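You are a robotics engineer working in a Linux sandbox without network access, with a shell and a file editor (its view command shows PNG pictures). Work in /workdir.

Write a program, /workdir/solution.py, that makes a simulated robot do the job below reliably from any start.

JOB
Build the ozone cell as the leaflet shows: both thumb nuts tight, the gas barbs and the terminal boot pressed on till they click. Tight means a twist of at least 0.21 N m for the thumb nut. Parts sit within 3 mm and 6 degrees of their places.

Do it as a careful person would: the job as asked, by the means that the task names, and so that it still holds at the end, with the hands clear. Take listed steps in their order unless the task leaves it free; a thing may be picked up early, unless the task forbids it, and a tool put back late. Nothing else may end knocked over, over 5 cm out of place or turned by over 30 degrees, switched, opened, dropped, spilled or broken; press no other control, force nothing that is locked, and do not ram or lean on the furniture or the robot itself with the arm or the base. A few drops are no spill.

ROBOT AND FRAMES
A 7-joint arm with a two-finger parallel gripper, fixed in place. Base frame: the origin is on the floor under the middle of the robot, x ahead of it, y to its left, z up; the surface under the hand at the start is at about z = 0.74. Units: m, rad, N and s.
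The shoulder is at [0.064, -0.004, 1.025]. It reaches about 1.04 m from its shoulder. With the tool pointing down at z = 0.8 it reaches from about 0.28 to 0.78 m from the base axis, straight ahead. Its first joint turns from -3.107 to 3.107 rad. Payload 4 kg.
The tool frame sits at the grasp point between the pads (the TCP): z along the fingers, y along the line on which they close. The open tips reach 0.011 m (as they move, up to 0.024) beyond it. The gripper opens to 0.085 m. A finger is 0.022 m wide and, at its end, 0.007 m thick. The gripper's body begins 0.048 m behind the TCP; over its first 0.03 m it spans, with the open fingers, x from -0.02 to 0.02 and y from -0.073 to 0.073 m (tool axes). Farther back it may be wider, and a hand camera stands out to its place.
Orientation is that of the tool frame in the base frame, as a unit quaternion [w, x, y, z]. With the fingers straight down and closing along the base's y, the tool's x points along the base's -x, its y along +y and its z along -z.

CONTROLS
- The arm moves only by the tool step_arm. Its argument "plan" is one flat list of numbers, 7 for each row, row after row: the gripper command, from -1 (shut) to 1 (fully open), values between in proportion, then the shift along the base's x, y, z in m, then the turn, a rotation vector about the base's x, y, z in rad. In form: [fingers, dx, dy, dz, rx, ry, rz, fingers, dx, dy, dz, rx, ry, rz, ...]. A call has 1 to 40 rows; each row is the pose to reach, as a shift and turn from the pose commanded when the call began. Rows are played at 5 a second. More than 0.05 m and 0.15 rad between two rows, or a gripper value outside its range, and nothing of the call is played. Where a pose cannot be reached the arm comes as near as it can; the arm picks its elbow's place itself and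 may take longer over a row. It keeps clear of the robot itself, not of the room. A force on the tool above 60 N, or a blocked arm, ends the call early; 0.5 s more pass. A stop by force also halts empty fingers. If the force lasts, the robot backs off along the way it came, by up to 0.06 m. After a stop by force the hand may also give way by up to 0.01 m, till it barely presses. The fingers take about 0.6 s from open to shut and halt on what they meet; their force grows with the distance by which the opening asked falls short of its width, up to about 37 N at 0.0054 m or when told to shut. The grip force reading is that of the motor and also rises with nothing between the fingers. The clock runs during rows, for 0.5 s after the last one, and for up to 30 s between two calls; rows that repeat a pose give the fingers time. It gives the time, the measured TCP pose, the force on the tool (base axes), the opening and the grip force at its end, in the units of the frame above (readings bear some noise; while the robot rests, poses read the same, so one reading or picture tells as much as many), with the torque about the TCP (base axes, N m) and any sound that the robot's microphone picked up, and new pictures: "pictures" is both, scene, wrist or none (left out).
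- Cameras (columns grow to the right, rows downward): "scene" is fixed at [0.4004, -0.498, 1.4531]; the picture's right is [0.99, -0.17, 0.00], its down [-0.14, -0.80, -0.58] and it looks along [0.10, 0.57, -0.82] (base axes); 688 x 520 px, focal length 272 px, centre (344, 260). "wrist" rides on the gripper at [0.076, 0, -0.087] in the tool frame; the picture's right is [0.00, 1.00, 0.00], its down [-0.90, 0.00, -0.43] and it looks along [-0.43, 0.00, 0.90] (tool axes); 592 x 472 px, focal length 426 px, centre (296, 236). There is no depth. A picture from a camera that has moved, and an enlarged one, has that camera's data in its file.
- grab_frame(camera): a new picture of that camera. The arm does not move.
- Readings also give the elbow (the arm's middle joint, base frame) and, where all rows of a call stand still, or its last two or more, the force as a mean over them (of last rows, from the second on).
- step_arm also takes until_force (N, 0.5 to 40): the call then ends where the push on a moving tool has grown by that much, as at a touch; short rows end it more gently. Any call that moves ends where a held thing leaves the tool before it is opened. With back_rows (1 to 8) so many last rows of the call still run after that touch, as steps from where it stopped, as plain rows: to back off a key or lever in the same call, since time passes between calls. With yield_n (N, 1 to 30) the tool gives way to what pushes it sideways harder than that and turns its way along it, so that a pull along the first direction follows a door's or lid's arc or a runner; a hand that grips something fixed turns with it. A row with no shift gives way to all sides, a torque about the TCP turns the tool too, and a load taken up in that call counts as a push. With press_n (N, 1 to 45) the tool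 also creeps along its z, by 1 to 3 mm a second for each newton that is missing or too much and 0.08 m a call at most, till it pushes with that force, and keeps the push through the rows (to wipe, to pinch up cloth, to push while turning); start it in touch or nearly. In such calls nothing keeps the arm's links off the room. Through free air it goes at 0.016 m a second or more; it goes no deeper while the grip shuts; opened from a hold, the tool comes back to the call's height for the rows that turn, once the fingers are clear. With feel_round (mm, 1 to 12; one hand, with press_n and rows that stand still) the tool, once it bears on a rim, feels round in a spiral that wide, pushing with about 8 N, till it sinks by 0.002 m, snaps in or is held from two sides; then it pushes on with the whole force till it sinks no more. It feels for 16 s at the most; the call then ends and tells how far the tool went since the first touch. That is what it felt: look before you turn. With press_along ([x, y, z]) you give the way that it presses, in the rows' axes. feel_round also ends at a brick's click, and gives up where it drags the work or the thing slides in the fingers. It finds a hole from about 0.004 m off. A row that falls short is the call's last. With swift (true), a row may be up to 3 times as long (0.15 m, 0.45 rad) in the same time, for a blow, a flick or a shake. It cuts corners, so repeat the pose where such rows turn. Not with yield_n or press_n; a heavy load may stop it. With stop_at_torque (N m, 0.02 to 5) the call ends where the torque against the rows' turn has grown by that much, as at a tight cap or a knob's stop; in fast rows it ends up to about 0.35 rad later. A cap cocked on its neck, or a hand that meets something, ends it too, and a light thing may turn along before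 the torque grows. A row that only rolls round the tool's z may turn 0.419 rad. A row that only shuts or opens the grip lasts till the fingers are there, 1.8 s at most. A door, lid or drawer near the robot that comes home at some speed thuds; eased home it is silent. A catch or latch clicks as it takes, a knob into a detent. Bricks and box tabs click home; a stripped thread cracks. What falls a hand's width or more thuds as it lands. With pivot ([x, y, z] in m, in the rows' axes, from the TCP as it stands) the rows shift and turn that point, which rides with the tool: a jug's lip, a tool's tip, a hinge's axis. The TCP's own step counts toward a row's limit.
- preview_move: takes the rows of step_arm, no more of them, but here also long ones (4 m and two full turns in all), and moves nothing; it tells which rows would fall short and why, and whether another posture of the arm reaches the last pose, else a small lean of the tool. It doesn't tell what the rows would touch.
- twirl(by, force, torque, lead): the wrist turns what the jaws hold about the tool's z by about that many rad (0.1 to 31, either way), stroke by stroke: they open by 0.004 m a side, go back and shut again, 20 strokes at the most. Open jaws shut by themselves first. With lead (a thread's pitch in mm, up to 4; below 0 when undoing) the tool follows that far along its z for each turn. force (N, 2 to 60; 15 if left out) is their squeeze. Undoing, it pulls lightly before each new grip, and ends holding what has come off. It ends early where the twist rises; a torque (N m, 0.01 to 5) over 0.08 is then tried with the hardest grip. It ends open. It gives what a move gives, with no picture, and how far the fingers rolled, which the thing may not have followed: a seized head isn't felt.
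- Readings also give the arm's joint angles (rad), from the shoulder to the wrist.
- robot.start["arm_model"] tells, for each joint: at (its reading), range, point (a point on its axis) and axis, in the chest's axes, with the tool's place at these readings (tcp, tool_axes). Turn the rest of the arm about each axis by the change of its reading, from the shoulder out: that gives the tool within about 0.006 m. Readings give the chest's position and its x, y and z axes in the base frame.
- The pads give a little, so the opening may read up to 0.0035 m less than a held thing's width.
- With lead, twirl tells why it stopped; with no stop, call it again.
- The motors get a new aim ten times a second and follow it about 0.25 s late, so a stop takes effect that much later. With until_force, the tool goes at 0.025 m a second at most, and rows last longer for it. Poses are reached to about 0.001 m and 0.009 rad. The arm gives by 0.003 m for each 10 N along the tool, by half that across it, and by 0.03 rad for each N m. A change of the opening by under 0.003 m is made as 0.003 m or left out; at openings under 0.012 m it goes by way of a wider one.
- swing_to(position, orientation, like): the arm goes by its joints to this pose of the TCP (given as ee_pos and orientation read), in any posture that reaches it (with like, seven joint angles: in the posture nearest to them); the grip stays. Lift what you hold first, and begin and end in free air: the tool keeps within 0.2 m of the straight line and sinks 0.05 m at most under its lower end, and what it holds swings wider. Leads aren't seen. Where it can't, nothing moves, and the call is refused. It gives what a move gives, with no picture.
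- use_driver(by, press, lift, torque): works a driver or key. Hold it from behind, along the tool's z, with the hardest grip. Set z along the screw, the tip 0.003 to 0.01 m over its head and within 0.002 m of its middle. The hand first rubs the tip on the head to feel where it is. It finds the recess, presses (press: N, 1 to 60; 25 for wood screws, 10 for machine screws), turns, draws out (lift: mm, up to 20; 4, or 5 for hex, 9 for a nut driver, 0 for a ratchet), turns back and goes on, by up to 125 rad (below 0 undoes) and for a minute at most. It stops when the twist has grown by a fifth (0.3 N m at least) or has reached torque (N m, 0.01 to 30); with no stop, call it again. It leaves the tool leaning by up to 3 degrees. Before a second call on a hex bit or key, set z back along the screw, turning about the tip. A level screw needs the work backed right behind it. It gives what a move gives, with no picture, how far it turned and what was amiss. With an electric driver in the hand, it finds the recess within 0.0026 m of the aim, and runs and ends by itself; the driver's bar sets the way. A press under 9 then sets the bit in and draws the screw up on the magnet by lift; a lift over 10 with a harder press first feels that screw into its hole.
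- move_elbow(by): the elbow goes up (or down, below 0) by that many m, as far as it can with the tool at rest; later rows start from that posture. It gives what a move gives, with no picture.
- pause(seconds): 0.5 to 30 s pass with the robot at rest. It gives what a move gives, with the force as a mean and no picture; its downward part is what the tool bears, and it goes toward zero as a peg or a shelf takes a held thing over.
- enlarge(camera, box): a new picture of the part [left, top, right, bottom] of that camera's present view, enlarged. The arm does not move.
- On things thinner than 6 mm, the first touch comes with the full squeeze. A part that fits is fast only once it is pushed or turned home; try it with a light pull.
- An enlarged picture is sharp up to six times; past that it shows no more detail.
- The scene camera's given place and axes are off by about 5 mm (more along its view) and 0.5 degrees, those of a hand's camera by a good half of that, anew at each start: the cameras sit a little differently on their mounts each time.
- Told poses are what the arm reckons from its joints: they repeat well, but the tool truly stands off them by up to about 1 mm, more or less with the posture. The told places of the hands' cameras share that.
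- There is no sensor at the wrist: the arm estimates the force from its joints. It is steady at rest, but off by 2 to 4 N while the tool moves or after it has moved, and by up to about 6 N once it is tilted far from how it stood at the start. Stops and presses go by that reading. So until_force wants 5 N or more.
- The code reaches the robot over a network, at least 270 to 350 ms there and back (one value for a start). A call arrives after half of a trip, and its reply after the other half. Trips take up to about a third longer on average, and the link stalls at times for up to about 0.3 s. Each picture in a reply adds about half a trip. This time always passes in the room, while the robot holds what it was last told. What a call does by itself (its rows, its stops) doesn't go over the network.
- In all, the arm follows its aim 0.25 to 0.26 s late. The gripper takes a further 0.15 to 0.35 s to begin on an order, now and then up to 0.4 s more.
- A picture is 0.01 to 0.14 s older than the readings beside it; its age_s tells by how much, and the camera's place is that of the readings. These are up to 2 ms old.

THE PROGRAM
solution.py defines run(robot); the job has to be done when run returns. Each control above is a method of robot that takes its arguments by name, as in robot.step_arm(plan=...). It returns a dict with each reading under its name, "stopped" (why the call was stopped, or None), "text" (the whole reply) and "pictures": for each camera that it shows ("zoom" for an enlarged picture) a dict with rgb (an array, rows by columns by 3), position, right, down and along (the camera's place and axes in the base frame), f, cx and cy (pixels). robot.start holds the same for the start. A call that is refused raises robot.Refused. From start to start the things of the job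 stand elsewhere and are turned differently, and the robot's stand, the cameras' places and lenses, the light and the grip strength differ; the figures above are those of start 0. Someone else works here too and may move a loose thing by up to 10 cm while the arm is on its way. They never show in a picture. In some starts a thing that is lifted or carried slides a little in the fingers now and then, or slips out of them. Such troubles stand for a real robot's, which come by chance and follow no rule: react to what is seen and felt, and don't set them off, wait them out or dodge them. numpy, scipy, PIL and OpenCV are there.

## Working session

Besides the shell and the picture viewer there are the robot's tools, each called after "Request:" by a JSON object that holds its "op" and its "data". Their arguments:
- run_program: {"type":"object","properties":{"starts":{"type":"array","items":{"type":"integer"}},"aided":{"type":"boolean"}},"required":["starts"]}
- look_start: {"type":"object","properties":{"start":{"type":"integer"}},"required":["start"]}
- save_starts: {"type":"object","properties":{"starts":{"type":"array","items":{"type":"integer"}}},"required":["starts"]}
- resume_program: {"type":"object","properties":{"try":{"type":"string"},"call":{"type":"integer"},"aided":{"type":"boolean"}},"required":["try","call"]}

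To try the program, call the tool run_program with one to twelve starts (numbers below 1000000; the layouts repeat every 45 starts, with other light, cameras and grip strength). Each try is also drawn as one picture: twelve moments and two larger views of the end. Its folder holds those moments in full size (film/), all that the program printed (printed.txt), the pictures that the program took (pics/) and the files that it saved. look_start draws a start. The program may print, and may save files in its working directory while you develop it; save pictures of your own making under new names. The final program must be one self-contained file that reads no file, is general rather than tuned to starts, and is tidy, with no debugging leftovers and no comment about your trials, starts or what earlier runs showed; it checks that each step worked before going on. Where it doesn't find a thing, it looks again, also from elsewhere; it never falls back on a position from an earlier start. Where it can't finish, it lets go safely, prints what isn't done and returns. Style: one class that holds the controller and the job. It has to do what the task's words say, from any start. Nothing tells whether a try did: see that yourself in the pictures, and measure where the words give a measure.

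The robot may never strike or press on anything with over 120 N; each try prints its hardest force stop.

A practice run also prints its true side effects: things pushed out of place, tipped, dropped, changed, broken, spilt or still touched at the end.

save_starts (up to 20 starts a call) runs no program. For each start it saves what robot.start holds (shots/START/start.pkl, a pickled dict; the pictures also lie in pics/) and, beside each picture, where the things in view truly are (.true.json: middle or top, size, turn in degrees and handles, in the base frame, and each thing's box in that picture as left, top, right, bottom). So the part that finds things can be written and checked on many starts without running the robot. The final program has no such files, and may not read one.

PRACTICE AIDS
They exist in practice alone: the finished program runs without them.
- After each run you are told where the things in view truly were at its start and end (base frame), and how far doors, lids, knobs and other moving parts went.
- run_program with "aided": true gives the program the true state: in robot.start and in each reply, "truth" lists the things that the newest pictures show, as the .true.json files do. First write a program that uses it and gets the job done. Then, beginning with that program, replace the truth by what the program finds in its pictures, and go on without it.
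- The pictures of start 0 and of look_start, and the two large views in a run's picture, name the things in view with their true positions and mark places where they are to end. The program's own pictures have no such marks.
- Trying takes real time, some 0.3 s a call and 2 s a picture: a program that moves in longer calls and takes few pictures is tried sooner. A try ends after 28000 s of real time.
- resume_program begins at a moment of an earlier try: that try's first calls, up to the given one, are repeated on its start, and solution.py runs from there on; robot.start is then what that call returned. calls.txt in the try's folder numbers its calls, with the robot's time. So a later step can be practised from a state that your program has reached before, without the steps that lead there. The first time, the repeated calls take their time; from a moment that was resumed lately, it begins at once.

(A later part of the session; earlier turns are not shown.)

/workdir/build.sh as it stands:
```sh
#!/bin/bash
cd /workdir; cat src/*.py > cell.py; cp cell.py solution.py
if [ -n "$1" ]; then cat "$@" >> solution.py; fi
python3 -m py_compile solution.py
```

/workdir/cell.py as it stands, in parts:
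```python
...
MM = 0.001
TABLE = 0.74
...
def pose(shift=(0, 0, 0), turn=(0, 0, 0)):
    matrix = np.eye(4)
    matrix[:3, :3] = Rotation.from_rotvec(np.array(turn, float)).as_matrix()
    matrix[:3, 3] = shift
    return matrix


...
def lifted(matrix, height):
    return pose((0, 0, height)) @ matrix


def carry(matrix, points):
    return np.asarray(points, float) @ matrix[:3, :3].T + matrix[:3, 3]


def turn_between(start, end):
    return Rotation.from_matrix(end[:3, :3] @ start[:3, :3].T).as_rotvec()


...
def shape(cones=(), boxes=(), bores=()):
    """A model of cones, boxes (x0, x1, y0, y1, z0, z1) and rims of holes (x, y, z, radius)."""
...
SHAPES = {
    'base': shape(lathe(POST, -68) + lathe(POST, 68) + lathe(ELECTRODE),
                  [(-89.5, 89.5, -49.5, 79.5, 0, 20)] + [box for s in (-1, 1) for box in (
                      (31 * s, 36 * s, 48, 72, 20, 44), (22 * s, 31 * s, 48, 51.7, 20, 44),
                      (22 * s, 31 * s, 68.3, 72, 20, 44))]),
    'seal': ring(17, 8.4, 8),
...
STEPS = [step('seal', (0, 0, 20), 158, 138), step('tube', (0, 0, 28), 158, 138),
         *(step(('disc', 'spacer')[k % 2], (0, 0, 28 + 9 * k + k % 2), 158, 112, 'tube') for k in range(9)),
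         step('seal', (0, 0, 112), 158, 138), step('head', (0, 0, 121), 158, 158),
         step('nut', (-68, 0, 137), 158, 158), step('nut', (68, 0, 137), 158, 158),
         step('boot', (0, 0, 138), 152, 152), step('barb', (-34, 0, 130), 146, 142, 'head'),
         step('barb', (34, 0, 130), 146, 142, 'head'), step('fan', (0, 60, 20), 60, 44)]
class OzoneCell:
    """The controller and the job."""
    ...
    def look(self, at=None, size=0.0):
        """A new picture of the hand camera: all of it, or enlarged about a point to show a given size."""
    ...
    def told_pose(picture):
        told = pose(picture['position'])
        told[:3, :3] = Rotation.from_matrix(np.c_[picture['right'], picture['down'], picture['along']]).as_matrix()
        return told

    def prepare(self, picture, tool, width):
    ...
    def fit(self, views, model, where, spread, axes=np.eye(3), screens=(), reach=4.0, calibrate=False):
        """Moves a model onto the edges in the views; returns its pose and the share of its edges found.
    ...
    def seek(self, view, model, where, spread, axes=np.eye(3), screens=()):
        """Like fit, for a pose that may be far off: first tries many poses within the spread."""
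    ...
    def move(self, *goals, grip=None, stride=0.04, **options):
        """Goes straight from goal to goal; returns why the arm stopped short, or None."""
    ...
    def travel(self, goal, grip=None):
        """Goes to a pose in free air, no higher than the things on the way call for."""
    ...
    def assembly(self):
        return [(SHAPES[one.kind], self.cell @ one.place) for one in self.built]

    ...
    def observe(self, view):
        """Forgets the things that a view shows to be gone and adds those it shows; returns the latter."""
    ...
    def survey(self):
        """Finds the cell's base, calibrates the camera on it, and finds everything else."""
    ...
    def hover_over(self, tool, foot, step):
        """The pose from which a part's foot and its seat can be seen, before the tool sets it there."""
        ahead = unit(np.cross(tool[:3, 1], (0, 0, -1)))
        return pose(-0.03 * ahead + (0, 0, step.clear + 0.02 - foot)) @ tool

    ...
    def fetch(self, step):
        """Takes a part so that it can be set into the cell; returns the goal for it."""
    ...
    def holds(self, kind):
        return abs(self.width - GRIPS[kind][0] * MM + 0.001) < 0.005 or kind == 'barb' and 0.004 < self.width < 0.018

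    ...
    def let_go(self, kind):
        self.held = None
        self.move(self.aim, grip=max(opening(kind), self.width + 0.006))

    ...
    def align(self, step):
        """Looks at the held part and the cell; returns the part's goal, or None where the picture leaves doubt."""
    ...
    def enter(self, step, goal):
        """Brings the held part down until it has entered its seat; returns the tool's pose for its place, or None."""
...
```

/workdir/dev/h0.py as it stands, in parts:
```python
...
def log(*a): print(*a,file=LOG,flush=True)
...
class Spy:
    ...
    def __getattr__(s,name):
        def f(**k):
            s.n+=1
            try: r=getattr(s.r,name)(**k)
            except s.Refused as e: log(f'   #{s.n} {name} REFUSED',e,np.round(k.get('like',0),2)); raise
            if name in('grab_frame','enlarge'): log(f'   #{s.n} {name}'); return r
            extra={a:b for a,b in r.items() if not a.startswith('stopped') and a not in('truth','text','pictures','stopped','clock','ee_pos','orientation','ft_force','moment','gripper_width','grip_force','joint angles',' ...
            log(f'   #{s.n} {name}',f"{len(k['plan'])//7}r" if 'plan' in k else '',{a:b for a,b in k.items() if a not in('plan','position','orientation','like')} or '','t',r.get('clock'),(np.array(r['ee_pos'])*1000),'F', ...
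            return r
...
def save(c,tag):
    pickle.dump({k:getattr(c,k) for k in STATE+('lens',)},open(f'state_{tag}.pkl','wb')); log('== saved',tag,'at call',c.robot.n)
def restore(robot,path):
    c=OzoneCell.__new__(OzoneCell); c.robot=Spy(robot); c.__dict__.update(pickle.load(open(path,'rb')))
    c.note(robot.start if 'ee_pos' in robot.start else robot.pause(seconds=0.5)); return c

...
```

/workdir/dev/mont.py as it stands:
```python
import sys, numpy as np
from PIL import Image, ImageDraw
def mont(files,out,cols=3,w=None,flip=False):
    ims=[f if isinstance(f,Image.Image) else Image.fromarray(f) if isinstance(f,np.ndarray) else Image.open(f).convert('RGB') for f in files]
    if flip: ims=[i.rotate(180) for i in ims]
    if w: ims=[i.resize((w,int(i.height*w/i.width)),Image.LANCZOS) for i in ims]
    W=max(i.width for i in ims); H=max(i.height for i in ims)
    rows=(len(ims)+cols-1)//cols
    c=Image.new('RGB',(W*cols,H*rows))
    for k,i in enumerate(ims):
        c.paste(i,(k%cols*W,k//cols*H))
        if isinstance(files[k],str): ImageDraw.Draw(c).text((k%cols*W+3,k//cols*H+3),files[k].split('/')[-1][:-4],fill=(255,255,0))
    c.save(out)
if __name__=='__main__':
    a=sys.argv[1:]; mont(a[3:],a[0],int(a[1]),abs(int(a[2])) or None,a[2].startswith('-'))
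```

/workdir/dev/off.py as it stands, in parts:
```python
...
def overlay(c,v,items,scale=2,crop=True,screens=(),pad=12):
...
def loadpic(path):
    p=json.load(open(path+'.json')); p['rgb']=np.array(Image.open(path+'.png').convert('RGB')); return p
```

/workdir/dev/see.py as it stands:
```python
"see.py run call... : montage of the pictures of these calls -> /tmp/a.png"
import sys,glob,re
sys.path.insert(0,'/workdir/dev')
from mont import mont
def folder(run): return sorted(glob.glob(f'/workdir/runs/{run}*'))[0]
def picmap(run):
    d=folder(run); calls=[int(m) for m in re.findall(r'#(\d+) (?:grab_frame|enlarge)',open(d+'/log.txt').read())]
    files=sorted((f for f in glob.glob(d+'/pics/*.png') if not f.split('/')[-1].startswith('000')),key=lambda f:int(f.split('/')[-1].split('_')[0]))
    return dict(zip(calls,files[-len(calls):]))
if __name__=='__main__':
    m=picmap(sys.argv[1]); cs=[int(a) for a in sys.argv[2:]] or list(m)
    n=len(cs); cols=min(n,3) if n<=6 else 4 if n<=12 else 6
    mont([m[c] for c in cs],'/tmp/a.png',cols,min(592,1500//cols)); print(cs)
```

View /tmp/a.png

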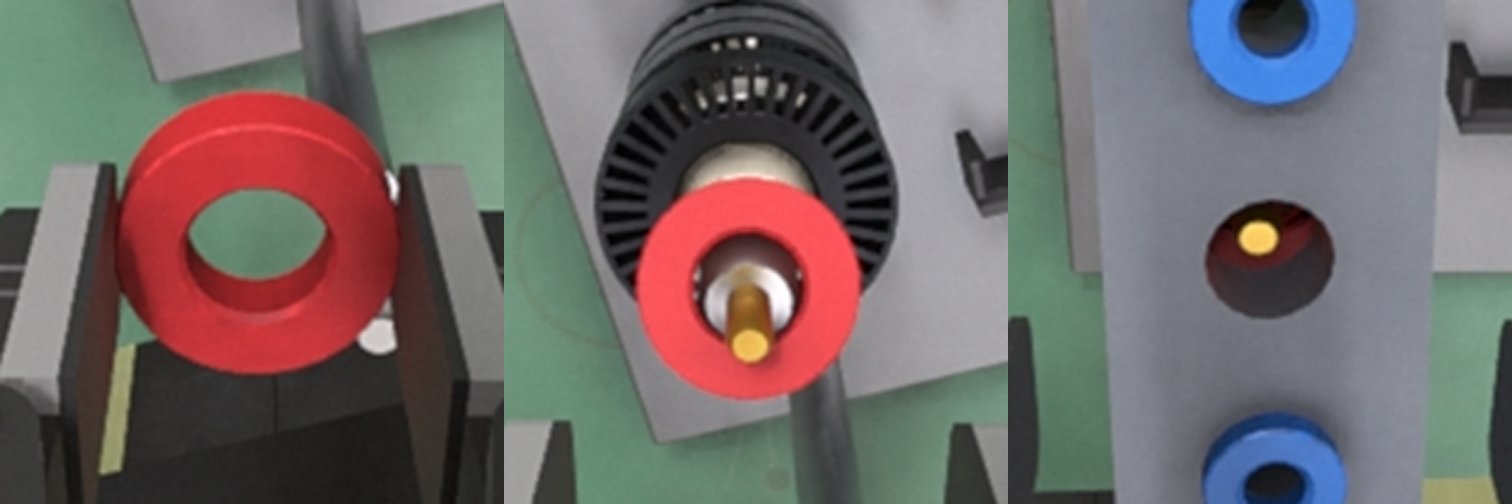

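```bash
cd /workdir; cat dev/off.py; cat > /tmp/f.py <<'E'
import sys; sys.path[:0]=['/workdir','/workdir/dev']
import pickle,json,cv2,numpy as np
from cell import *
np.set_printoptions(precision=2,suppress=True)
def load(run,tag,n):
    c=OzoneCell.__new__(OzoneCell); c.__dict__.update(pickle.load(open(f'/workdir/runs/{run}/state_{tag}.pkl','rb')))
    j=json.load(open(f'/workdir/runs/{run}/pics/{n}_wrist.json')); return c,j
c,j=load('017_start2','done11',298); print(j)
E
python3 /tmp/f.py
```

```text
"offline helpers"
import sys,glob,pickle,json,numpy as np,cv2
from PIL import Image
sys.path[:0]=['/workdir','/workdir/dev']
np.set_printoptions(precision=2,suppress=True,linewidth=170)
from mont import mont
import cell as C
from cell import *
def blank():
    c=C.OzoneCell.__new__(C.OzoneCell); c.mount=np.eye(4); c.things=[]; c.fitted=[]; c.cell=None; c.mat=None; c.heights=None; c.held=None
    return c
def T_of(p):
    T=pose(p['tcp']); T[:3,:3]=p['R']; return T
def data():
    for f in sorted(glob.glob('/workdir/runs/008_start*/data.pkl'),key=lambda f:int(f.split('start')[1].split('/')[0])): yield int(f.split('start')[1].split('/')[0]),pickle.load(open(f,'rb'))
def true_cell(D):
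    b=[t for t in D['truth'] if t['name']=='cell base'][0]
    return pose((*b['centre'][:2],TABLE),(0,0,np.radians(b['yaw'])))@pose((0,-0.015,0))
def overlay(c,v,items,scale=2,crop=True,screens=(),pad=12):
    im=cv2.resize(v.rgb,None,fx=scale,fy=scale,interpolation=cv2.INTER_CUBIC); allp=[]
    for m,T in items:
        m=SHAPES[m] if isinstance(m,str) else m
        P,t=c.outline(v,m,T,[*screens,*v.screens])
        if not len(P): continue
        px,n=c.normals(v,T,P,t); miss,ok=c.match(v,px,n,1.5); allp.append(px)
        for p,k in zip(px,ok&(abs(miss)<0.8)): cv2.circle(im,tuple(np.round(((p+.5)*scale-.5)*8).astype(int)),6,(0,255,0) if k else (255,0,255),-1,shift=3)
    if crop and allp:
        a=np.vstack(allp); l,t=np.maximum(a.min(0)-pad,0)*scale; r,b=(a.max(0)+pad)*scale; im=im[int(t):int(b),int(l):int(r)]
    return im
def loadpic(path):
    p=json.load(open(path+'.json')); p['rgb']=np.array(Image.open(path+'.png').convert('RGB')); return p
{'position': [0.5215, -0.146, 1.0398], 'right': [-0.3034, -0.9529, 0.0067], 'down': [-0.8718, 0.2804, 0.4017], 'along': [-0.3846, 0.116, -0.9157], 'f': 426.3, 'cx': 296.0, 'cy': 236.0, 'age_s': 0.105}
```

```bash
cd /workdir; cat >> dev/off.py <<'E'
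def state(run,tag):
    c=C.OzoneCell.__new__(C.OzoneCell); c.__dict__.update(pickle.load(open(glob.glob(f'/workdir/runs/{run}*/state_{tag}.pkl')[0],'rb'))); return c
def view_of(c,run,n,width=0.05):
    p=loadpic(glob.glob(f'/workdir/runs/{run}*/pics/{n:03d}_*.png')[0][:-4]); c.tool=c.told_pose(p)@np.linalg.inv(c.lens.told); c.width=width
    return c.prepare(p,c.tool,width)
def show(*ims):
    h=max(i.shape[0] for i in ims); Image.fromarray(np.hstack([np.pad(i,((0,h-i.shape[0]),(0,4),(0,0))) for i in ims])).save('/tmp/a.png')
def six(T): return np.r_[T[:3,3]*1000,np.degrees(Rotation.from_matrix(T[:3,:3]).as_rotvec())]
E
cat > /tmp/f.py <<'E'
import sys; sys.path[:0]=['/workdir/dev']
from off import *
c=state('017','done11'); v=view_of(c,'017',298,0.0428)
for z in range(112,140,4):
    T,s=c.fit([v],SHAPES['seal'],c.cell@pose((0,0,z*MM)),(0.0005,0.0005,0.004,0.01,0.01,0),screens=c.assembly()[:1]); print(z,six(np.linalg.inv(c.cell)@T),round(s,2))
c=state('017','done12'); v=view_of(c,'017',315,0.0528)
for z in range(120,150,4):
    T,s=c.fit([v],SHAPES['head'],c.cell@pose((0,0,z*MM)),(0.0005,0.0005,0.004,0.01,0.01,0),screens=c.assembly()[:1]); print(z,six(np.linalg.inv(c.cell)@T),round(s,2))
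E
python3 /tmp/f.py
```

```text
112 [  0.07   0.02 112.46   0.02  -0.01  -0.  ] 0.3
116 [ -0.03  -0.22 116.64   0.01  -0.01   0.  ] 0.32
120 [ -0.2   -0.2  121.54   0.     0.06  -0.  ] 0.46
124 [ -0.32  -0.12 122.26   0.     0.07  -0.  ] 0.46
128 [ -0.18  -0.23 129.99  -0.01  -0.05   0.  ] 0.49
132 [ -0.27  -0.22 130.29  -0.01  -0.04  -0.  ] 0.49
136 [ -0.07  -0.11 137.07   0.02  -0.01   0.  ] 0.25
120 [ -0.61  -0.12 120.67   0.03  -0.05   0.  ] 0.19
124 [ -0.68  -0.24 125.99   0.04   0.32  -0.  ] 0.27
128 [ -0.64  -0.38 129.2    0.07   0.31   0.  ] 0.29
132 [ -0.58  -0.46 132.1    0.02   0.24   0.  ] 0.35
136 [ -0.43  -0.05 136.12  -0.01  -0.05  -0.  ] 0.3
140 [ -0.36   0.36 140.58  -0.04  -0.09   0.  ] 0.3
144 [ -0.31  -0.06 144.45  -0.    -0.11   0.  ] 0.28
148 [ -0.3    0.09 147.62   0.     0.03  -0.  ] 0.26
```

```bash
cd /workdir; cat > /tmp/f.py <<'E'
import sys; sys.path[:0]=['/workdir/dev']
from off import *
c=state('017','done11'); v=view_of(c,'017',298,0.0428)
T,s=c.seek(v,SHAPES['seal'],c.cell@pose((0,0,130*MM)),(0.002,0.002,0.006,0.05,0.05,0),screens=c.assembly()[:1]); print(six(np.linalg.inv(c.cell)@T),round(s,2))
a=overlay(c,v,[('seal',T),('base',c.cell)],scale=2)
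c=state('017','done12'); v=view_of(c,'017',315,0.0528)
T,s=c.seek(v,SHAPES['head'],c.cell@pose((0,0,144*MM)),(0.002,0.002,0.004,0.03,0.03,0.01),screens=c.assembly()[:1]); print(six(np.linalg.inv(c.cell)@T),round(s,2))
show(a,overlay(c,v,[('head',T)],scale=2))
E
python3 /tmp/f.py
```

```text
[ -1.84   0.38 130.51   0.02  -5.13   0.01] 0.64
[ -0.34   1.2  144.15  -1.29  -3.31   0.62] 0.53
```

View /tmp/a.png

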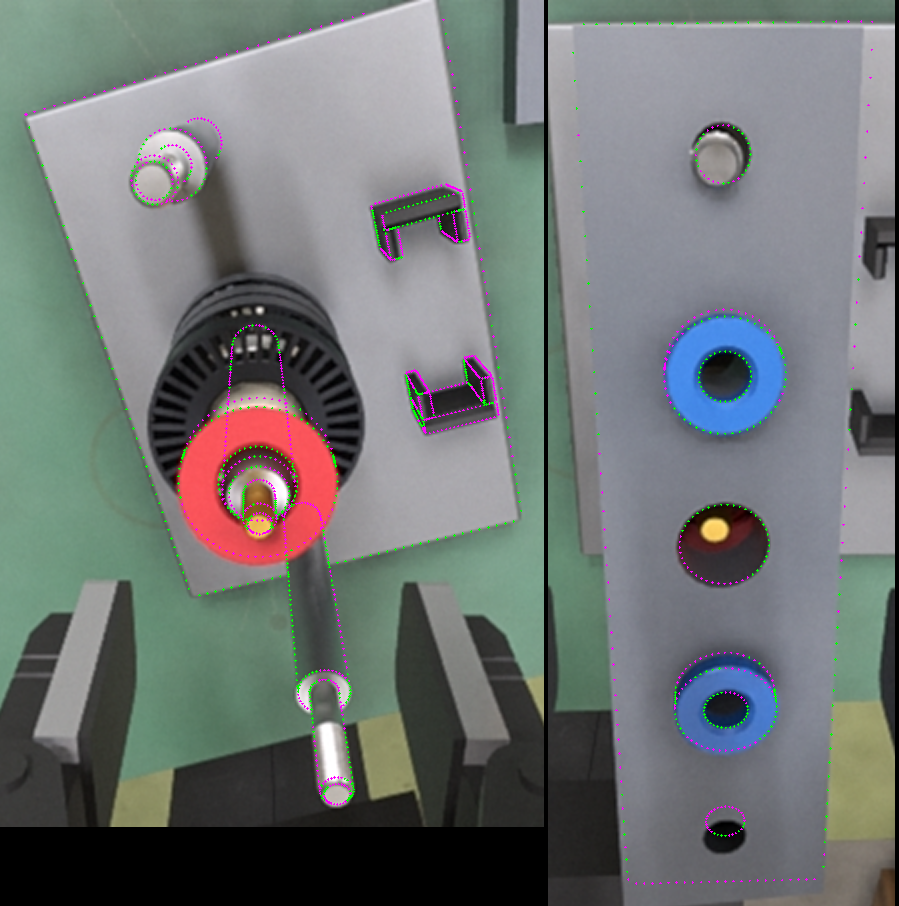

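```bash
cd /workdir; sed -i "s/not a.startswith('stopped')/not a.startswith('stop')/" dev/h0.py; cat >> dev/h0.py <<'E'
def foot(c): return round(((c.tool@c.held.pose)[2,3]-TABLE)*1000,1)
def truth(c,*names):
    for t in c.robot.last.get('truth',[]) if hasattr(c.robot,'last') else []:
        if any(n in t['name'] for n in names): log('   TRUE',t['name'],np.round(carry(np.linalg.inv(c.cell),t['centre'])*1000,1),t['yaw'],t['tilt'],t['foot_top_z'])
def probe(c,tool,heights,limit=45):
    for h in heights:
        c.move(lifted(tool,h),lifted(tool,h),lifted(tool,h))
        F=c.reply.get('mean force',c.reply['ft_force']); log('  probe',round(h*1000,1),'foot',foot(c),np.round(F,1),c.reply['moment'])
        if F[2]>limit: break
E
python3 - <<'E'
s=open('/workdir/dev/h0.py').read()
s=s.replace("            if name in('grab_frame','enlarge'): log","            if r.get('truth'): s.last=r\n            if name in('grab_frame','enlarge'): log")
open('/workdir/dev/h0.py','w').write(s)
E
cat > dev/t1.py <<'E'

def run(robot):
    c=OzoneCell(Spy(robot)); c.survey(); save(c,'survey')
    for k in (0,1,11):
        step=STEPS[k]
        while True:
            goal=c.fetch(step)
            c.travel(c.hover_over(goal@np.linalg.inv(c.held.pose),goal[2,3],step)); save(c,f'hover{k}')
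            if c.holds(step.kind): break
            c.held=None; c.observe(c.look())
        goal=c.align(step)
        tool=c.enter(step,goal); log('foot',foot(c))
        if tool is None: c.look(); return
        if step.kind=='seal':
            c.move(c.aim,grip=0); top=c.aim[2,3]-tool[2,3]
            probe(c,tool,[h for h in np.r_[top-np.arange(1,12)*0.002,np.arange(0.08,0.02,-0.02),np.arange(0.02,-0.012,-0.002)][[*range(11),*range(11,30)] if k==0 else slice(0,0)]] if k==0 else np.arange(top,-0.012,-0.002))
        else: c.move(lifted(tool,-0.003),until_force=10)
        c.let_go(step.kind); c.built.append(SimpleNamespace(kind=step.kind,place=np.linalg.inv(c.cell)@goal,meant=np.linalg.inv(c.cell)@goal))
        c.move(lifted(tool,0.18-goal[2,3]+TABLE)); c.look(); truth(c,'seal','tube'); save(c,f'done{k}')
E
sed -i 's/\[\[\*range(11),\*range(11,30)\] if k==0 else slice(0,0)\]//' dev/t1.py; ./build.sh dev/h0.py dev/t1.py
```

```text
(no output)
```

Request:
{"op": "run_program", "data": {"starts": [0,3], "aided": true}}

```text
start 0: the program ran to its end; ended at 101 s after 48 calls; force stops 0; side effects: cell seal0 is still touched; picture: runs/018_start0/film.png
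truly, at the start (base frame, m): cell base middle [0.624, -0.1, 0.819], turned -90.0 degrees; tube seal middle [0.398, 0.15, 0.744], turned 107.0 degrees; tube seal middle [0.336, 0.389, 0.744], turned -118.0 degrees; ceramic tube middle [0.685, -0.246, 0.782], turned 139.0 degrees; cooling disc middle [0.409, 0.392, 0.745], turned 178.0 degrees; cell spacer middle [0.479, 0.152, 0.744], turned 131.0 degrees; cooling disc middle [0.361, 0.298, 0.745], turned 86.0 degrees; cell spacer middle [0.323, -0.111, 0.744], turned -146.0 degrees; cooling disc middle [0.518, 0.298, 0.745], turned 129.0 degrees; cell spacer middle [0.653, 0.06, 0.744], turned -62.0 degrees; cooling disc middle [0.665, 0.356, 0.745], turned -86.0 degrees; cell spacer middle [0.525, 0.453, 0.744], turned -1.0 degrees; cooling disc middle [0.616, 0.216, 0.745], turned 106.0 degrees; cell head middle [0.509, -0.32, 0.75], turned -99.0 degrees; cell fan middle [0.487, -0.478, 0.77], turned -114.0 degrees; thumb nut middle [0.45, 0.061, 0.747], turned 22.0 degrees
truly, at the end (base frame, m): cell base middle [0.624, -0.1, 0.819], turned -90.0 degrees; tube seal middle [0.609, -0.1, 0.88], turned -13.0 degrees; ceramic tube middle [0.685, -0.246, 0.782], turned 139.0 degrees; cell spacer middle [0.323, -0.111, 0.744], turned -146.0 degrees; cooling disc middle [0.518, 0.298, 0.745], turned 129.0 degrees; cell spacer middle [0.653, 0.06, 0.744], turned -62.0 degrees; cooling disc middle [0.665, 0.356, 0.745], turned -86.0 degrees; cell spacer middle [0.525, 0.453, 0.744], turned -1.0 degrees; cell head middle [0.509, -0.32, 0.75], turned -99.0 degrees; cell fan middle [0.487, -0.478, 0.77], turned -114.0 degrees; thumb nut middle [0.45, 0.061, 0.747], turned 22.0 degrees; gas barb middle [0.424,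 -0.172, 0.748], turned 129.0 degrees; thumb nut middle [0.318, -0.218, 0.747], turned -30.0 degrees; gas barb middle [0.371, -0.404, 0.748], turned 167.0 degrees; terminal boot middle [0.349, -0.362, 0.75], turned -82.0 degrees; leaflet middle [0.836, -0.091, 0.873], turned -93.0 degrees

start 3: the program ran to its end; ended at 210 s after 114 calls; force stops 0; side effects: cell seal0 is still touched; picture: runs/018_start3/film.png
truly, at the start (base frame, m): cell base middle [0.647, 0.175, 0.819], turned 96.0 degrees; tube seal middle [0.372, -0.039, 0.744], turned 41.0 degrees; tube seal middle [0.595, 0.023, 0.744], turned 33.0 degrees; ceramic tube middle [0.713, -0.084, 0.782], turned -25.0 degrees; cooling disc middle [0.364, 0.438, 0.745], turned -2.0 degrees; cell spacer middle [0.433, -0.026, 0.744], turned 176.0 degrees; cooling disc middle [0.516, 0.065, 0.745], turned 48.0 degrees; cell spacer middle [0.577, -0.075, 0.744], turned 92.0 degrees; cooling disc middle [0.598, 0.365, 0.745], turned -37.0 degrees; cell spacer middle [0.429, 0.291, 0.744], turned 30.0 degrees; cooling disc middle [0.486, 0.478, 0.745], turned -139.0 degrees; cell spacer middle [0.5, 0.183, 0.744], turned -24.0 degrees; cooling disc middle [0.61, 0.525, 0.745], turned 98.0 degrees; cell head middle [0.528, -0.202, 0.75], turned -68.0 degrees; cell fan middle [0.583, -0.364, 0.77], turned -114.0 degrees; thumb nut middle [0.424, 0.162, 0.747], turned -32.0 degrees
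truly, at the end (base frame, m): cell base middle [0.647, 0.175, 0.819], turned 96.0 degrees; tube seal middle [0.663, 0.178, 0.88], turned 20.0 degrees; tube seal middle [0.663, 0.177, 0.775], turned -38.0 degrees; ceramic tube middle [0.662, 0.177, 0.821], turned 12.0 degrees; cooling disc middle [0.364, 0.438, 0.745], turned -2.0 degrees; cell spacer middle [0.433, -0.026, 0.744], turned 176.0 degrees; cooling disc middle [0.516, 0.065, 0.745], turned 48.0 degrees; cell spacer middle [0.577, -0.075, 0.744], turned 92.0 degrees; cooling disc middle [0.598, 0.365, 0.745], turned -37.0 degrees; cell spacer middle [0.429, 0.291, 0.744], turned 30.0 degrees; cooling disc middle [0.486, 0.478, 0.745], turned -139.0 degrees; cell spacer middle [0.5, 0.183, 0.744], turned -24.0 degrees; cooling disc middle [0.61, 0.525, 0.745], turned 98.0 degrees; cell head middle [0.528, -0.202, 0.75], turned -68.0 degrees; cell fan middle [0.583, -0.364, 0.77], turned -114.0 degrees; thumb nut middle [0.424, 0.162, 0.747], turned -32.0 degrees
```

```bash
cd /workdir; sed -n '/saved hover0/,$p' runs/018_start0/log.txt | cut -c1-150; echo; echo =====;  sed -n '/saved hover0/,$p' runs/018_start3/log.txt | grep -v "step_arm 3r  t" | cut -c1-150
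```

```text
== saved hover0 at call 30
   #31 grab_frame
      fit ['seal'] d [ 0.29  0.29  0.14 -0.03  0.49  0.  ] 0.27
      fit ['seal'] d [-0.06  0.14  1.43 -0.01 -3.15  0.03] 0.8
      fit ['base'] d [1.05 0.58 0.14 0.01 0.01 0.05] 0.66
align (seal) -> T[611.3 -99.7 760.1] 0.2s
   #32 step_arm 4r  t 80.3 [599.2 -99.8 907.2] F [ 1. -3.  2.] w 0.0324 7.7   
   #33 step_arm 1r {'until_force': 5} t 81.9 [600.4 -99.9 900.3] F [-0. -1.  2.] w 0.0332 12.8 stopped in row 1: the force on the tool changed by as m
   #34 step_arm 1r  t 83.1 [599.1 -99.8 905.9] F [ 1. -3.  0.] w 0.0332 12.7   
   #35 step_arm 1r {'until_force': 5} t 84.5 [ 600.  -100.2  900.1] F [ 2. -2.  1.] w 0.0332 12.3 stopped in row 1: the force on the tool changed by a
   #36 step_arm 1r  t 85.7 [598.9 -99.6 905.9] F [ 0. -3.  0.] w 0.0332 12.2   
   #37 step_arm 1r {'until_force': 5} t 87.3 [599.5 -99.9 900.1] F [ 0. -3.  3.] w 0.0332 12.4 stopped in row 1: the force on the tool changed by as m
   #38 step_arm 1r  t 88.4 [ 599.1 -100.4  902.2] F [ 1. -4. -0.] w 0.0332 12.2   
   #39 step_arm 1r {'until_force': 5} t 90.0 [ 599.7 -100.7  899.9] F [ 1. -2.  1.] w 0.0332 12.6 stopped in row 1: the force on the tool changed by a
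   #40 step_arm 1r  t 91.0 [ 599.4 -100.1  902.3] F [ 1. -4. -3.] w 0.0332 12.4   
   #41 step_arm 1r {'until_force': 5} t 92.5 [599.8 -99.8 899.8] F [ 2. -4. -3.] w 0.0332 12.4 stopped in row 1: the force on the tool changed by as m
   #42 step_arm 1r  t 94.3 [598.  -99.8 906.3] F [-1. -4.  0.] w 0.0332 12.5   
   #43 step_arm 1r {'until_force': 5} t 95.5 [ 598.8 -100.1  900. ] F [ 1. -3.  4.] w 0.0332 12.5   
   #44 step_arm 1r  t 96.6 [ 600.  -100.2  906.8] F [-1. -2. -2.] w 0.0332 13.1   
   #45 step_arm 1r {'until_force': 5} t 98.1 [ 600.2 -100.3  901.4] F [-0. -2.  1.] w 0.0332 12.6 stopped in row 1: the force on the tool changed by a
   #46 step_arm 1r  t 99.3 [599.  -97.7 905.8] F [-1. -3.  2.] w 0.0332 13.0   
   #47 step_arm 1r {'until_force': 5} t 100.7 [599.5 -99.6 901.3] F [ 0. -4.  3.] w 0.0332 12.9 stopped in row 1: the force on the tool changed by as 
foot 136.1
   #48 grab_frame

=====
== saved hover0 at call 34
   #35 grab_frame
      fit ['seal'] d [ 0.17 -0.12 -0.2  -0.03  0.51  0.  ] 0.19
      fit ['seal'] d [ 0.11  0.3  -0.3   0.3  -2.94 -0.02] 0.8
      fit ['base'] d [ 0.63 -0.13  0.01 -0.01  0.   -0.  ] 0.78
align (seal) -> T[662.6 177.6 760. ] 0.2s
   #36 step_arm 4r  t 86.5 [654.3 176.4 909.5] F [0. 0. 2.] w 0.0332 11.0   
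   #37 step_arm 1r {'until_force': 5} t 87.8 [654.5 175.7 901.1] F [-0.  0.  4.] w 0.034 13.7   
foot 133.8
   #38 step_arm 1r  t 89.0 [654.4 175.9 901.1] F [1. 0. 4.] w 0.034 37.9   
  probe 109.0 foot 133.2 [ 0.4 -0.6  5.6] [0.19, 0.47, 0.19]
  probe 107.0 foot 133.0 [ 0.  -1.   7.8] [0.17, 0.47, 0.19]
  probe 105.0 foot 132.9 [-1.2 -1.5 10.7] [0.17, 0.49, 0.16]
  probe 103.0 foot 132.8 [-2.  -1.8 13.5] [0.16, 0.49, 0.17]
  probe 101.0 foot 131.4 [-2.3 -1.8 14. ] [0.15, 0.48, 0.16]
  probe 99.0 foot 130.6 [-2.7 -1.4 15.6] [0.11, 0.51, 0.15]
  probe 97.0 foot 130.3 [-5.1 -1.6 18. ] [0.1, 0.55, 0.15]
  probe 95.0 foot 128.6 [-4.3 -1.9 18.2] [0.11, 0.46, 0.17]
  probe 93.0 foot 126.9 [-4.7 -2.4 18.7] [0.11, 0.49, 0.21]
  probe 91.0 foot 125.4 [-6.9 -3.  20.7] [0.15, 0.53, 0.27]
  probe 89.0 foot 122.6 [-4.8 -3.2 19.9] [0.23, 0.55, 0.33]
  probe 80.0 foot 114.8 [-5.8 -2.6 21.5] [0.12, 0.46, 0.12]
  probe 60.0 foot 93.5 [-1.3 -4.  18.3] [0.21, 0.35, 0.49]
  probe 40.0 foot 72.1 [ 0.5 -2.8 17.2] [0.05, 0.29, 0.2]
  probe 20.0 foot 52.9 [ 0.9 -1.6 16.9] [0.01, 0.26, 0.32]
  probe 18.0 foot 52.2 [-0.6 -1.9 18.9] [-0.04, 0.28, 0.3]
  probe 16.0 foot 49.9 [-0.9 -1.3 18.9] [-0.11, 0.34, 0.21]
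  probe 14.0 foot 47.8 [-0.4 -1.2 18.8] [-0.1, 0.39, 0.16]
  probe 12.0 foot 45.2 [ 0.  -0.4 17.7] [-0.17, 0.38, 0.1]
  probe 10.0 foot 43.6 [ 0.4 -0.1 17.8] [-0.14, 0.31, 0.12]
  probe 8.0 foot 42.0 [ 0.5 -0.4 18.6] [-0.13, 0.35, 0.08]
  probe 6.0 foot 38.3 [ 2.   0.1 17.4] [-0.12, 0.31, 0.15]
  probe 4.0 foot 37.8 [ 1.5 -0.2 18.7] [-0.12, 0.37, 0.17]
  probe 2.0 foot 35.8 [ 1.8 -0.3 18.9] [-0.1, 0.43, 0.09]
  probe 0.0 foot 33.8 [ 1.4 -0.6 19. ] [0.01, 0.42, 0.13]
  probe -2.0 foot 32.1 [ 0.5 -0.9 19.5] [-0.04, 0.32, 0.11]
  probe -4.0 foot 29.8 [ 1.3 -0.7 19.7] [-0.1, 0.38, 0.07]
  probe -6.0 foot 27.8 [ 1.2 -0.5 19.3] [-0.08, 0.41, 0.1]
  probe -8.0 foot 24.5 [ 1.8 -0.9 18.2] [0.03, 0.48, 0.24]
  probe -10.0 foot 23.9 [ 1.1 -1.1 19.4] [0.03, 0.52, 0.25]
   #69 step_arm 1r  t 134.2 [657.9 176.3 790.9] F [ 2. -0.  3.] w 0.0417 0.0   
   #70 step_arm 5r  t 136.1 [653.7 176.1 947.7] F [3. 1. 0.] w 0.0417 0.1   
   #71 grab_frame
   TRUE tube seal [-182.7  313.     3.8] 41.0 0 [0.74, 0.748]
   TRUE tube seal [-0.5  0.6 37. ] -39.0 9 [0.769, 0.785]
   TRUE ceramic tube [-265.6  -20.8   42.1] -25.0 0 [0.74, 0.824]
== saved done0 at call 71
plan (tube/u[711. -83.]s1.82 tube) -> plan(1.62 direct=True lean=0) 0.3s
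   #72 step_arm 1r  t 138.5 [653.9 176.1 947. ] F [3. 1. 1.] w 0.0316 0.2   
   #73 swing_to   t 142.2 [750.  179.5 942.1] F [1. 1. 1.] w 0.0316 0.0   
   #74 swing_to   t 145.5 [711. -84. 926.] F [1. 2. 0.] w 0.0316 0.0   
   #75 grab_frame
observe  -> (tube/u[713. -83.]s1.92 spacer/u[577. -74.]s1.84 nut/u[733. -30.]s1.66) 0.3s
confirm (tube/u[711. -83.]s1.82) -> tube/u[713. -83.]s1.92 0.3s
plan (tube/u[713. -83.]s1.92 tube) -> plan(1.49 direct=True lean=0) 0.3s
   #76 step_arm 4r  t 148.2 [712.9 -82.7 852.3] F [0. 2. 1.] w 0.0316 0.1   
   #77 step_arm 1r {'until_force': 8} t 150.1 [712.6 -82.7 825. ] F [1. 1. 1.] w 0.0316 0.1   
   #78 step_arm 1r  t 151.8 [712.5 -82.7 825.2] F [1. 1. 1.] w 0.024 40.1   
   #79 step_arm 5r  t 153.6 [712.5 -82.4 925.3] F [0. 2. 1.] w 0.024 39.7   
take (tube/u[713. -83.]s1.92 T[712.7 -82.7 825.3]) -> True 0.0s
   #80 step_arm 2r  t 154.9 [ 709.   -82.  1004.1] F [-0.  2.  0.] w 0.024 39.6   
   #81 swing_to   t 157.1 [ 637.8  160.  1003.7] F [0. 2. 0.] w 0.024 39.8   
== saved hover1 at call 81
   #82 grab_frame
      fit ['tube'] d [ 0.1   0.35 -0.16  0.04 -0.13 -0.  ] 0.62
      fit ['tube'] d [-0.01  0.12  0.06  0.12 -0.06 -0.  ] 0.88
      fit ['base'] d [-0.83  0.41  0.03  0.   -0.    0.02] 0.75
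align (tube) -> T[661.8 178.  768. ] 0.3s
   #83 step_arm 4r  t 159.6 [661.6 176.9 967.8] F [0. 2. 1.] w 0.024 39.9   
   #84 step_arm 1r {'until_force': 5} t 160.8 [662.1 176.6 956.4] F [0. 2. 1.] w 0.024 40.5   
foot 130.6
   #85 step_arm 3r {'until_force': 10} t 166.0 [662.8 176.3 864.3] F [ 0.  2. -1.] w 0.0236 39.9 stopped in row 3: the force on the tool changed by as
   #86 step_arm 1r  t 167.7 [661.8 176.5 864.4] F [ 1.  1. -0.] w 0.0316 0.1   
   #87 step_arm 4r  t 169.3 [ 660.8  177.1 1006.6] F [ 1. -0.  1.] w 0.0316 0.0   
   #88 grab_frame
   TRUE tube seal [-183.1  312.3    3.8] 41.0 0 [0.74, 0.748]
   TRUE tube seal [-1.1 -1.1 35. ] -38.0 1 [0.771, 0.78]
   TRUE ceramic tube [-1.  -0.1 81. ] 12.0 1 [0.779, 0.864]
== saved done1 at call 88
plan (seal/u[373. -39.]s1.76 seal) -> plan(0.29 direct=True lean=0) 0.0s
   #89 step_arm 1r  t 171.4 [ 661.   176.9 1006.1] F [0. 0. 1.] w 0.0417 0.0   
   #90 swing_to   t 176.2 [373.3 -38.7 864.4] F [ 0.  2. -1.] w 0.0417 0.1   
   #91 grab_frame
observe  -> (spacer/u[432. -24.]s1.81 seal/u[372. -38.]s1.80) 0.1s
confirm (seal/u[373. -39.]s1.76) -> seal/u[372. -38.]s1.80 0.1s
plan (seal/u[372. -38.]s1.80 seal) -> plan(0.28 direct=True lean=0) 0.0s
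   #92 step_arm 5r  t 178.7 [372.  -37.9 774.3] F [1. 3. 2.] w 0.0417 0.2   
   #93 step_arm 1r {'until_force': 8} t 179.9 [371.3 -38.  764.6] F [-0.  2.  1.] w 0.0417 0.1   
   #94 step_arm 1r  t 181.3 [371.3 -38.  764.8] F [-1.  2.  1.] w 0.0313 5.7   
   #95 step_arm 5r  t 183.3 [371.5 -38.5 865. ] F [1. 2. 2.] w 0.0313 5.3   
take (seal/u[372. -38.]s1.80 T[371.9 -38.2 764.6]) -> True 0.0s
   #96 swing_to   t 187.3 [631.4 175.1 942.2] F [-1. -1.  1.] w 0.0313 5.3   
== saved hover11 at call 96
   #97 grab_frame
      fit ['seal'] d [-0.15  0.06  0.07 -0.05  0.3   0.01] 0.21
      fit ['seal'] d [-0.33  0.33 -0.11 -0.08  0.62 -0.01] 0.67
      fit ['base'] d [ 0.22 -0.03  0.01  0.    0.01  0.01] 0.73
align (seal) -> T[662.  177.9 852.1] 0.3s
   #98 step_arm 4r  t 189.7 [663.3 176.5 906.3] F [ 2.  3. -0.] w 0.0325 7.8   
   #99 step_arm 1r {'until_force': 5} t 191.4 [662.9 176.6 899.3] F [2. 1. 1.] w 0.0332 11.6 stopped in row 1: the force on the tool changed by as muc
   #100 step_arm 1r  t 192.6 [663.9 177.1 905. ] F [-1.  2.  0.] w 0.0332 11.2   
   #101 step_arm 1r {'until_force': 5} t 194.1 [663.9 176.9 900.2] F [ 0.  2. -0.] w 0.0332 10.7 stopped in row 1: the force on the tool changed by as
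   #102 step_arm 1r  t 195.2 [661.6 177.5 905.9] F [0. 2. 1.] w 0.0332 10.9   
   #103 step_arm 1r {'until_force': 5} t 196.6 [662.4 177.2 899.7] F [0. 1. 1.] w 0.0332 11.2 stopped in row 1: the force on the tool changed by as mu
   #104 step_arm 1r  t 197.7 [661.8 175.8 906.1] F [0. 1. 0.] w 0.0332 10.6   
   #105 step_arm 1r {'until_force': 5} t 198.9 [662.8 176.5 899.1] F [ 0. -1.  3.] w 0.0328 10.6   
   #106 step_arm 1r  t 200.0 [662.9 177.6 905.1] F [1. 0. 1.] w 0.0328 11.1   
   #107 step_arm 1r {'until_force': 5} t 201.5 [663.3 177.8 900.5] F [1. 2. 3.] w 0.0328 10.6 stopped in row 1: the force on the tool changed by as mu
   #108 step_arm 1r  t 202.5 [661.7 176.  904.8] F [-0.  2.  1.] w 0.0328 10.5   
   #109 step_arm 1r {'until_force': 5} t 204.0 [662.1 176.5 899. ] F [ 3.  0. -0.] w 0.0328 11.1 stopped in row 1: the force on the tool changed by as
   #110 step_arm 1r  t 205.2 [663.1 175.9 906. ] F [ 1. -0.  2.] w 0.0328 10.8   
   #111 step_arm 1r {'until_force': 5} t 206.8 [663.1 176.2 900.1] F [ 1. -0.  3.] w 0.0328 10.7 stopped in row 1: the force on the tool changed by as
   #112 step_arm 1r  t 207.8 [662.7 177.5 904.8] F [ 1. -2.  2.] w 0.0328 11.3   
   #113 step_arm 1r {'until_force': 5} t 209.4 [663.  177.6 900.3] F [2. 0. 1.] w 0.0328 10.2 stopped in row 1: the force on the tool changed by as mu
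foot 135.5
   #114 grab_frame
```

```bash
cd /workdir; cat > /tmp/f.py <<'E'
import sys,re; sys.path[:0]=['/workdir/dev']
from off import *
from see import picmap
ims=[]
for run,tag,call,w in (('014','hover0',15,.0324),('017','hover11',45,.0324),('018_start0','hover0',31,.0324),('018_start3','hover0',35,.0324),('018_start3','hover11',97,.0313)):
    c=state(run,tag); n=int(picmap(run)[call].split('/')[-1].split('_')[0]); v=view_of(c,run,n,w)
    print(run,tag,c.grip)
    res=[]
    for sx in np.arange(0.98,1.07,0.01):
      for sy in np.arange(0.92,1.01,0.01):
        local=c.held.pose; R=local[:3,:3]
        # squash along tool y, bulge along level x of the seal
        y=R.T@np.array([0,1,0]); x=np.cross(y,[0,0,1]); S=np.eye(4); S[:3,:3]+= (sy-1)*np.outer(y,y)+(sx-1)*np.outer(x,x)
        T0=c.tool@local@S
        T,s=c.fit([v],SHAPES['seal'],T0,(0.002,0.0006,0.002,0.01,0.06,0.01),c.tool[:3,:3],reach=6)
        D=T@np.linalg.inv(S); res.append((s,sx,sy,np.r_[c.tool[:3,:3].T@(carry(D,(0,0,.004))-carry(c.tool@local,(0,0,.004)))*1000,np.degrees(c.tool[:3,:3].T@turn_between(c.tool@local,D))],T))
    res.sort(key=lambda r:-r[0])
    for r in res[:4]: print('  ',np.round(r[:3],2),r[3])
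    ims.append(overlay(c,v,[('seal',res[0][4])],scale=2))
show(*ims)
E
python3 /tmp/f.py
```

```text
014 hover0 0.03
   [0.89 0.98 0.92] [ 2.03  0.98 -1.37 -0.    3.24  0.03]
   [0.89 0.99 0.93] [ 1.17  1.   -0.28  0.    3.21  0.03]
   [0.89 1.   0.94] [ 0.33  1.02  0.81 -0.    3.23  0.04]
   [0.89 1.01 0.95] [-0.5   1.05  1.87  0.01  3.25  0.04]
017 hover11 0.03
   [0.78 0.98 0.96] [-0.01  1.31  1.56 -0.03 -2.87  0.  ]
   [0.77 0.99 0.97] [-0.61  1.32  2.38 -0.   -2.58 -0.  ]
   [0.77 0.98 0.97] [-0.28  1.33  1.96  0.03 -2.98 -0.  ]
   [0.76 0.98 0.95] [ 0.45  1.3   0.94 -0.03 -2.48  0.  ]
018_start0 hover0 0.03
   [0.84 0.99 0.93] [-0.31 -0.1  -0.97  0.02  3.18 -0.02]
   [0.83 1.   0.94] [-1.01 -0.11  0.    0.02  3.14 -0.02]
   [0.83 1.   0.95] [-1.55 -0.13  0.66  0.02  2.61 -0.02]
   [0.83 1.01 0.96] [-2.3  -0.14  1.66  0.02  2.8  -0.02]
018_start3 hover0 0.03
   [0.79 0.99 0.92] [-1.04  0.78 -1.67 -0.04  2.24  0.03]
   [0.79 1.   0.93] [-1.82  0.8  -0.69 -0.02  2.3   0.03]
   [0.79 1.01 0.93] [-2.24  0.78 -0.08 -0.04  2.17  0.03]
   [0.79 1.01 0.94] [-2.61  0.83  0.31  0.    2.31  0.04]
018_start3 hover11 0.03
   [0.82 0.98 0.95] [-1.35  0.3   1.99  0.2  -2.38  0.04]
   [0.82 0.99 0.96] [-2.02  0.32  2.9   0.19 -2.23  0.03]
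   [0.82 0.98 0.96] [-1.64  0.29  2.4   0.19 -2.59  0.02]
   [0.8  1.   0.97] [-2.54  0.31  3.63  0.21 -1.89  0.02]
```

View /tmp/a.png

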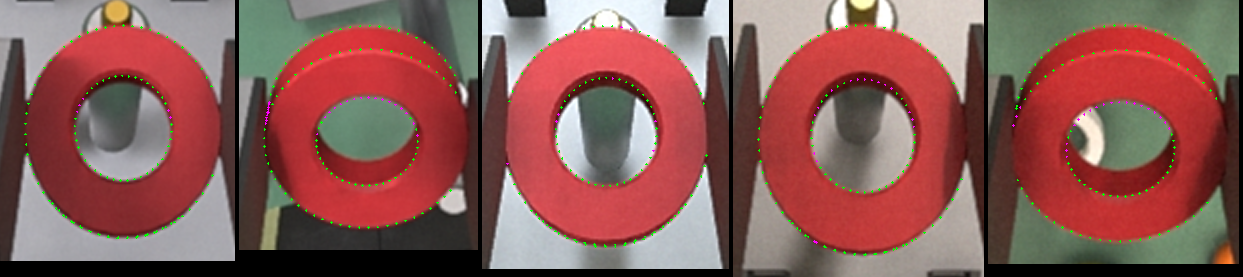

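```bash
cd /workdir; python3 - <<'E'
s=open('/workdir/dev/h0.py').read()
s=s.replace("""        c.move(lifted(tool,h),lifted(tool,h),lifted(tool,h))
        F=""","""        c.robot.quiet=True; c.move(lifted(tool,h),lifted(tool,h),lifted(tool,h)); c.robot.quiet=False
        F=""").replace("log('  probe',round(h*1000,1),'foot',foot(c),np.round(F,1),c.reply['moment'])","log('  probe',round(h*1000,1),'foot',foot(c),np.round(F,1),c.reply['moment'],(c.tool[:2,3]-tool[:2,3])*1000,c.reply.get('heard',''))")
s=s.replace("s.n=0","s.n=0; s.quiet=False; s.last={}").replace("            extra={","            if s.quiet: return r\n            extra={")
s=s.replace("(r['stopped'] or '')[:110]","(r['stopped'] or '').replace('the force on the tool changed by as much as was asked; the commanded pose now lies on','FORCE;'+' '*99)[:110].strip()")
s+='''def done(c,step,goal,tool,k):
    c.let_go(step.kind); c.built.append(SimpleNamespace(kind=step.kind,place=np.linalg.inv(c.cell)@goal,meant=np.linalg.inv(c.cell)@goal))
    c.move(lifted(tool,0.18-goal[2,3]+TABLE)); c.look(); truth(c,step.kind); save(c,f'done{k}')
def bring(c,k):
    step=STEPS[k]
    while True:
        goal=c.fetch(step)
        c.travel(c.hover_over(goal@np.linalg.inv(c.held.pose),goal[2,3],step)); save(c,f'hover{k}')
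        if c.holds(step.kind): return step
        c.held=None; c.observe(c.look())
'''
open('/workdir/dev/h0.py','w').write(s)
E
cat > dev/t1.py <<'E'

def run(robot):
    c=restore(robot,'/workdir/runs/018_start3/state_hover1.pkl'); step=STEPS[1]
    goal=c.align(step); tool=c.enter(step,goal)
    c.move(lifted(tool,-0.03),until_force=35); log('foot',foot(c)); done(c,step,goal,tool,1); truth(c,'seal')
    step=bring(c,11); p=c.held.pose; goal=c.align(step); log(six(np.linalg.inv(p)@c.held.pose)); truth(c,'seal')
    tool=goal@np.linalg.inv(c.held.pose)
    c.move(pose((0,0,c.aim[2,3]-tool[2,3]))@tool,lifted(tool,0.03),stride=0.02); c.move(lifted(tool,0.019),until_force=5); log('foot',foot(c))
    c.move(c.aim,grip=0); probe(c,tool,np.arange(0.02,-0.03,-0.003),36); done(c,step,goal,tool,11)
    step=bring(c,12); p=c.held.pose; goal=c.align(step); log(six(np.linalg.inv(p)@c.held.pose)); truth(c,'head')
    tool=goal@np.linalg.inv(c.held.pose)
    c.move(pose((0,0,c.aim[2,3]-tool[2,3]))@tool,lifted(tool,0.041),stride=0.02); c.look()
    probe(c,tool,np.arange(0.04,-0.012,-0.002),14); c.look(); truth(c,'head'); save(c,'head')
E
./build.sh dev/h0.py dev/t1.py
```

```text
(no output)
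```

Request:
{"op": "resume_program", "data": {"try": "018_start3", "call": 81, "aided": true}}

```text
start 3: the program ran to its end; ended at 286 s after 79 calls; force stops 0; side effects: cell head is still touched; picture: runs/019_start3/film.png
truly, at the start (base frame, m): cell base middle [0.647, 0.175, 0.819], turned 96.0 degrees; tube seal middle [0.372, -0.039, 0.744], turned 41.0 degrees; tube seal middle [0.595, 0.023, 0.744], turned 33.0 degrees; ceramic tube middle [0.713, -0.084, 0.782], turned -25.0 degrees; cooling disc middle [0.364, 0.438, 0.745], turned -2.0 degrees; cell spacer middle [0.433, -0.026, 0.744], turned 176.0 degrees; cooling disc middle [0.516, 0.065, 0.745], turned 48.0 degrees; cell spacer middle [0.577, -0.075, 0.744], turned 92.0 degrees; cooling disc middle [0.598, 0.365, 0.745], turned -37.0 degrees; cell spacer middle [0.429, 0.291, 0.744], turned 30.0 degrees; cooling disc middle [0.486, 0.478, 0.745], turned -139.0 degrees; cell spacer middle [0.5, 0.183, 0.744], turned -24.0 degrees; cooling disc middle [0.61, 0.525, 0.745], turned 98.0 degrees; cell head middle [0.528, -0.202, 0.75], turned -68.0 degrees; cell fan middle [0.583, -0.364, 0.77], turned -114.0 degrees; thumb nut middle [0.424, 0.162, 0.747], turned -32.0 degrees
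truly, at the end (base frame, m): cell base middle [0.648, 0.175, 0.819], turned 96.0 degrees; tube seal middle [0.663, 0.177, 0.765], turned -38.0 degrees; ceramic tube middle [0.663, 0.177, 0.811], turned 14.0 degrees; cooling disc middle [0.364, 0.438, 0.745], turned -2.0 degrees; cell spacer middle [0.433, -0.026, 0.744], turned 176.0 degrees; cooling disc middle [0.516, 0.065, 0.745], turned 48.0 degrees; cell spacer middle [0.577, -0.075, 0.744], turned 92.0 degrees; cooling disc middle [0.598, 0.365, 0.745], turned -37.0 degrees; cell spacer middle [0.429, 0.291, 0.744], turned 30.0 degrees; cooling disc middle [0.486, 0.478, 0.745], turned -139.0 degrees; cell spacer middle [0.5, 0.183, 0.744], turned -24.0 degrees; cooling disc middle [0.61, 0.525, 0.745], turned 98.0 degrees; cell head middle [0.663, 0.178, 0.872], turned 96.0 degrees; cell fan middle [0.583, -0.364, 0.77], turned -114.0 degrees; thumb nut middle [0.424, 0.162, 0.747], turned -32.0 degrees; gas barb middle [0.642, -0.046, 0.748], turned 144.0 degrees
```

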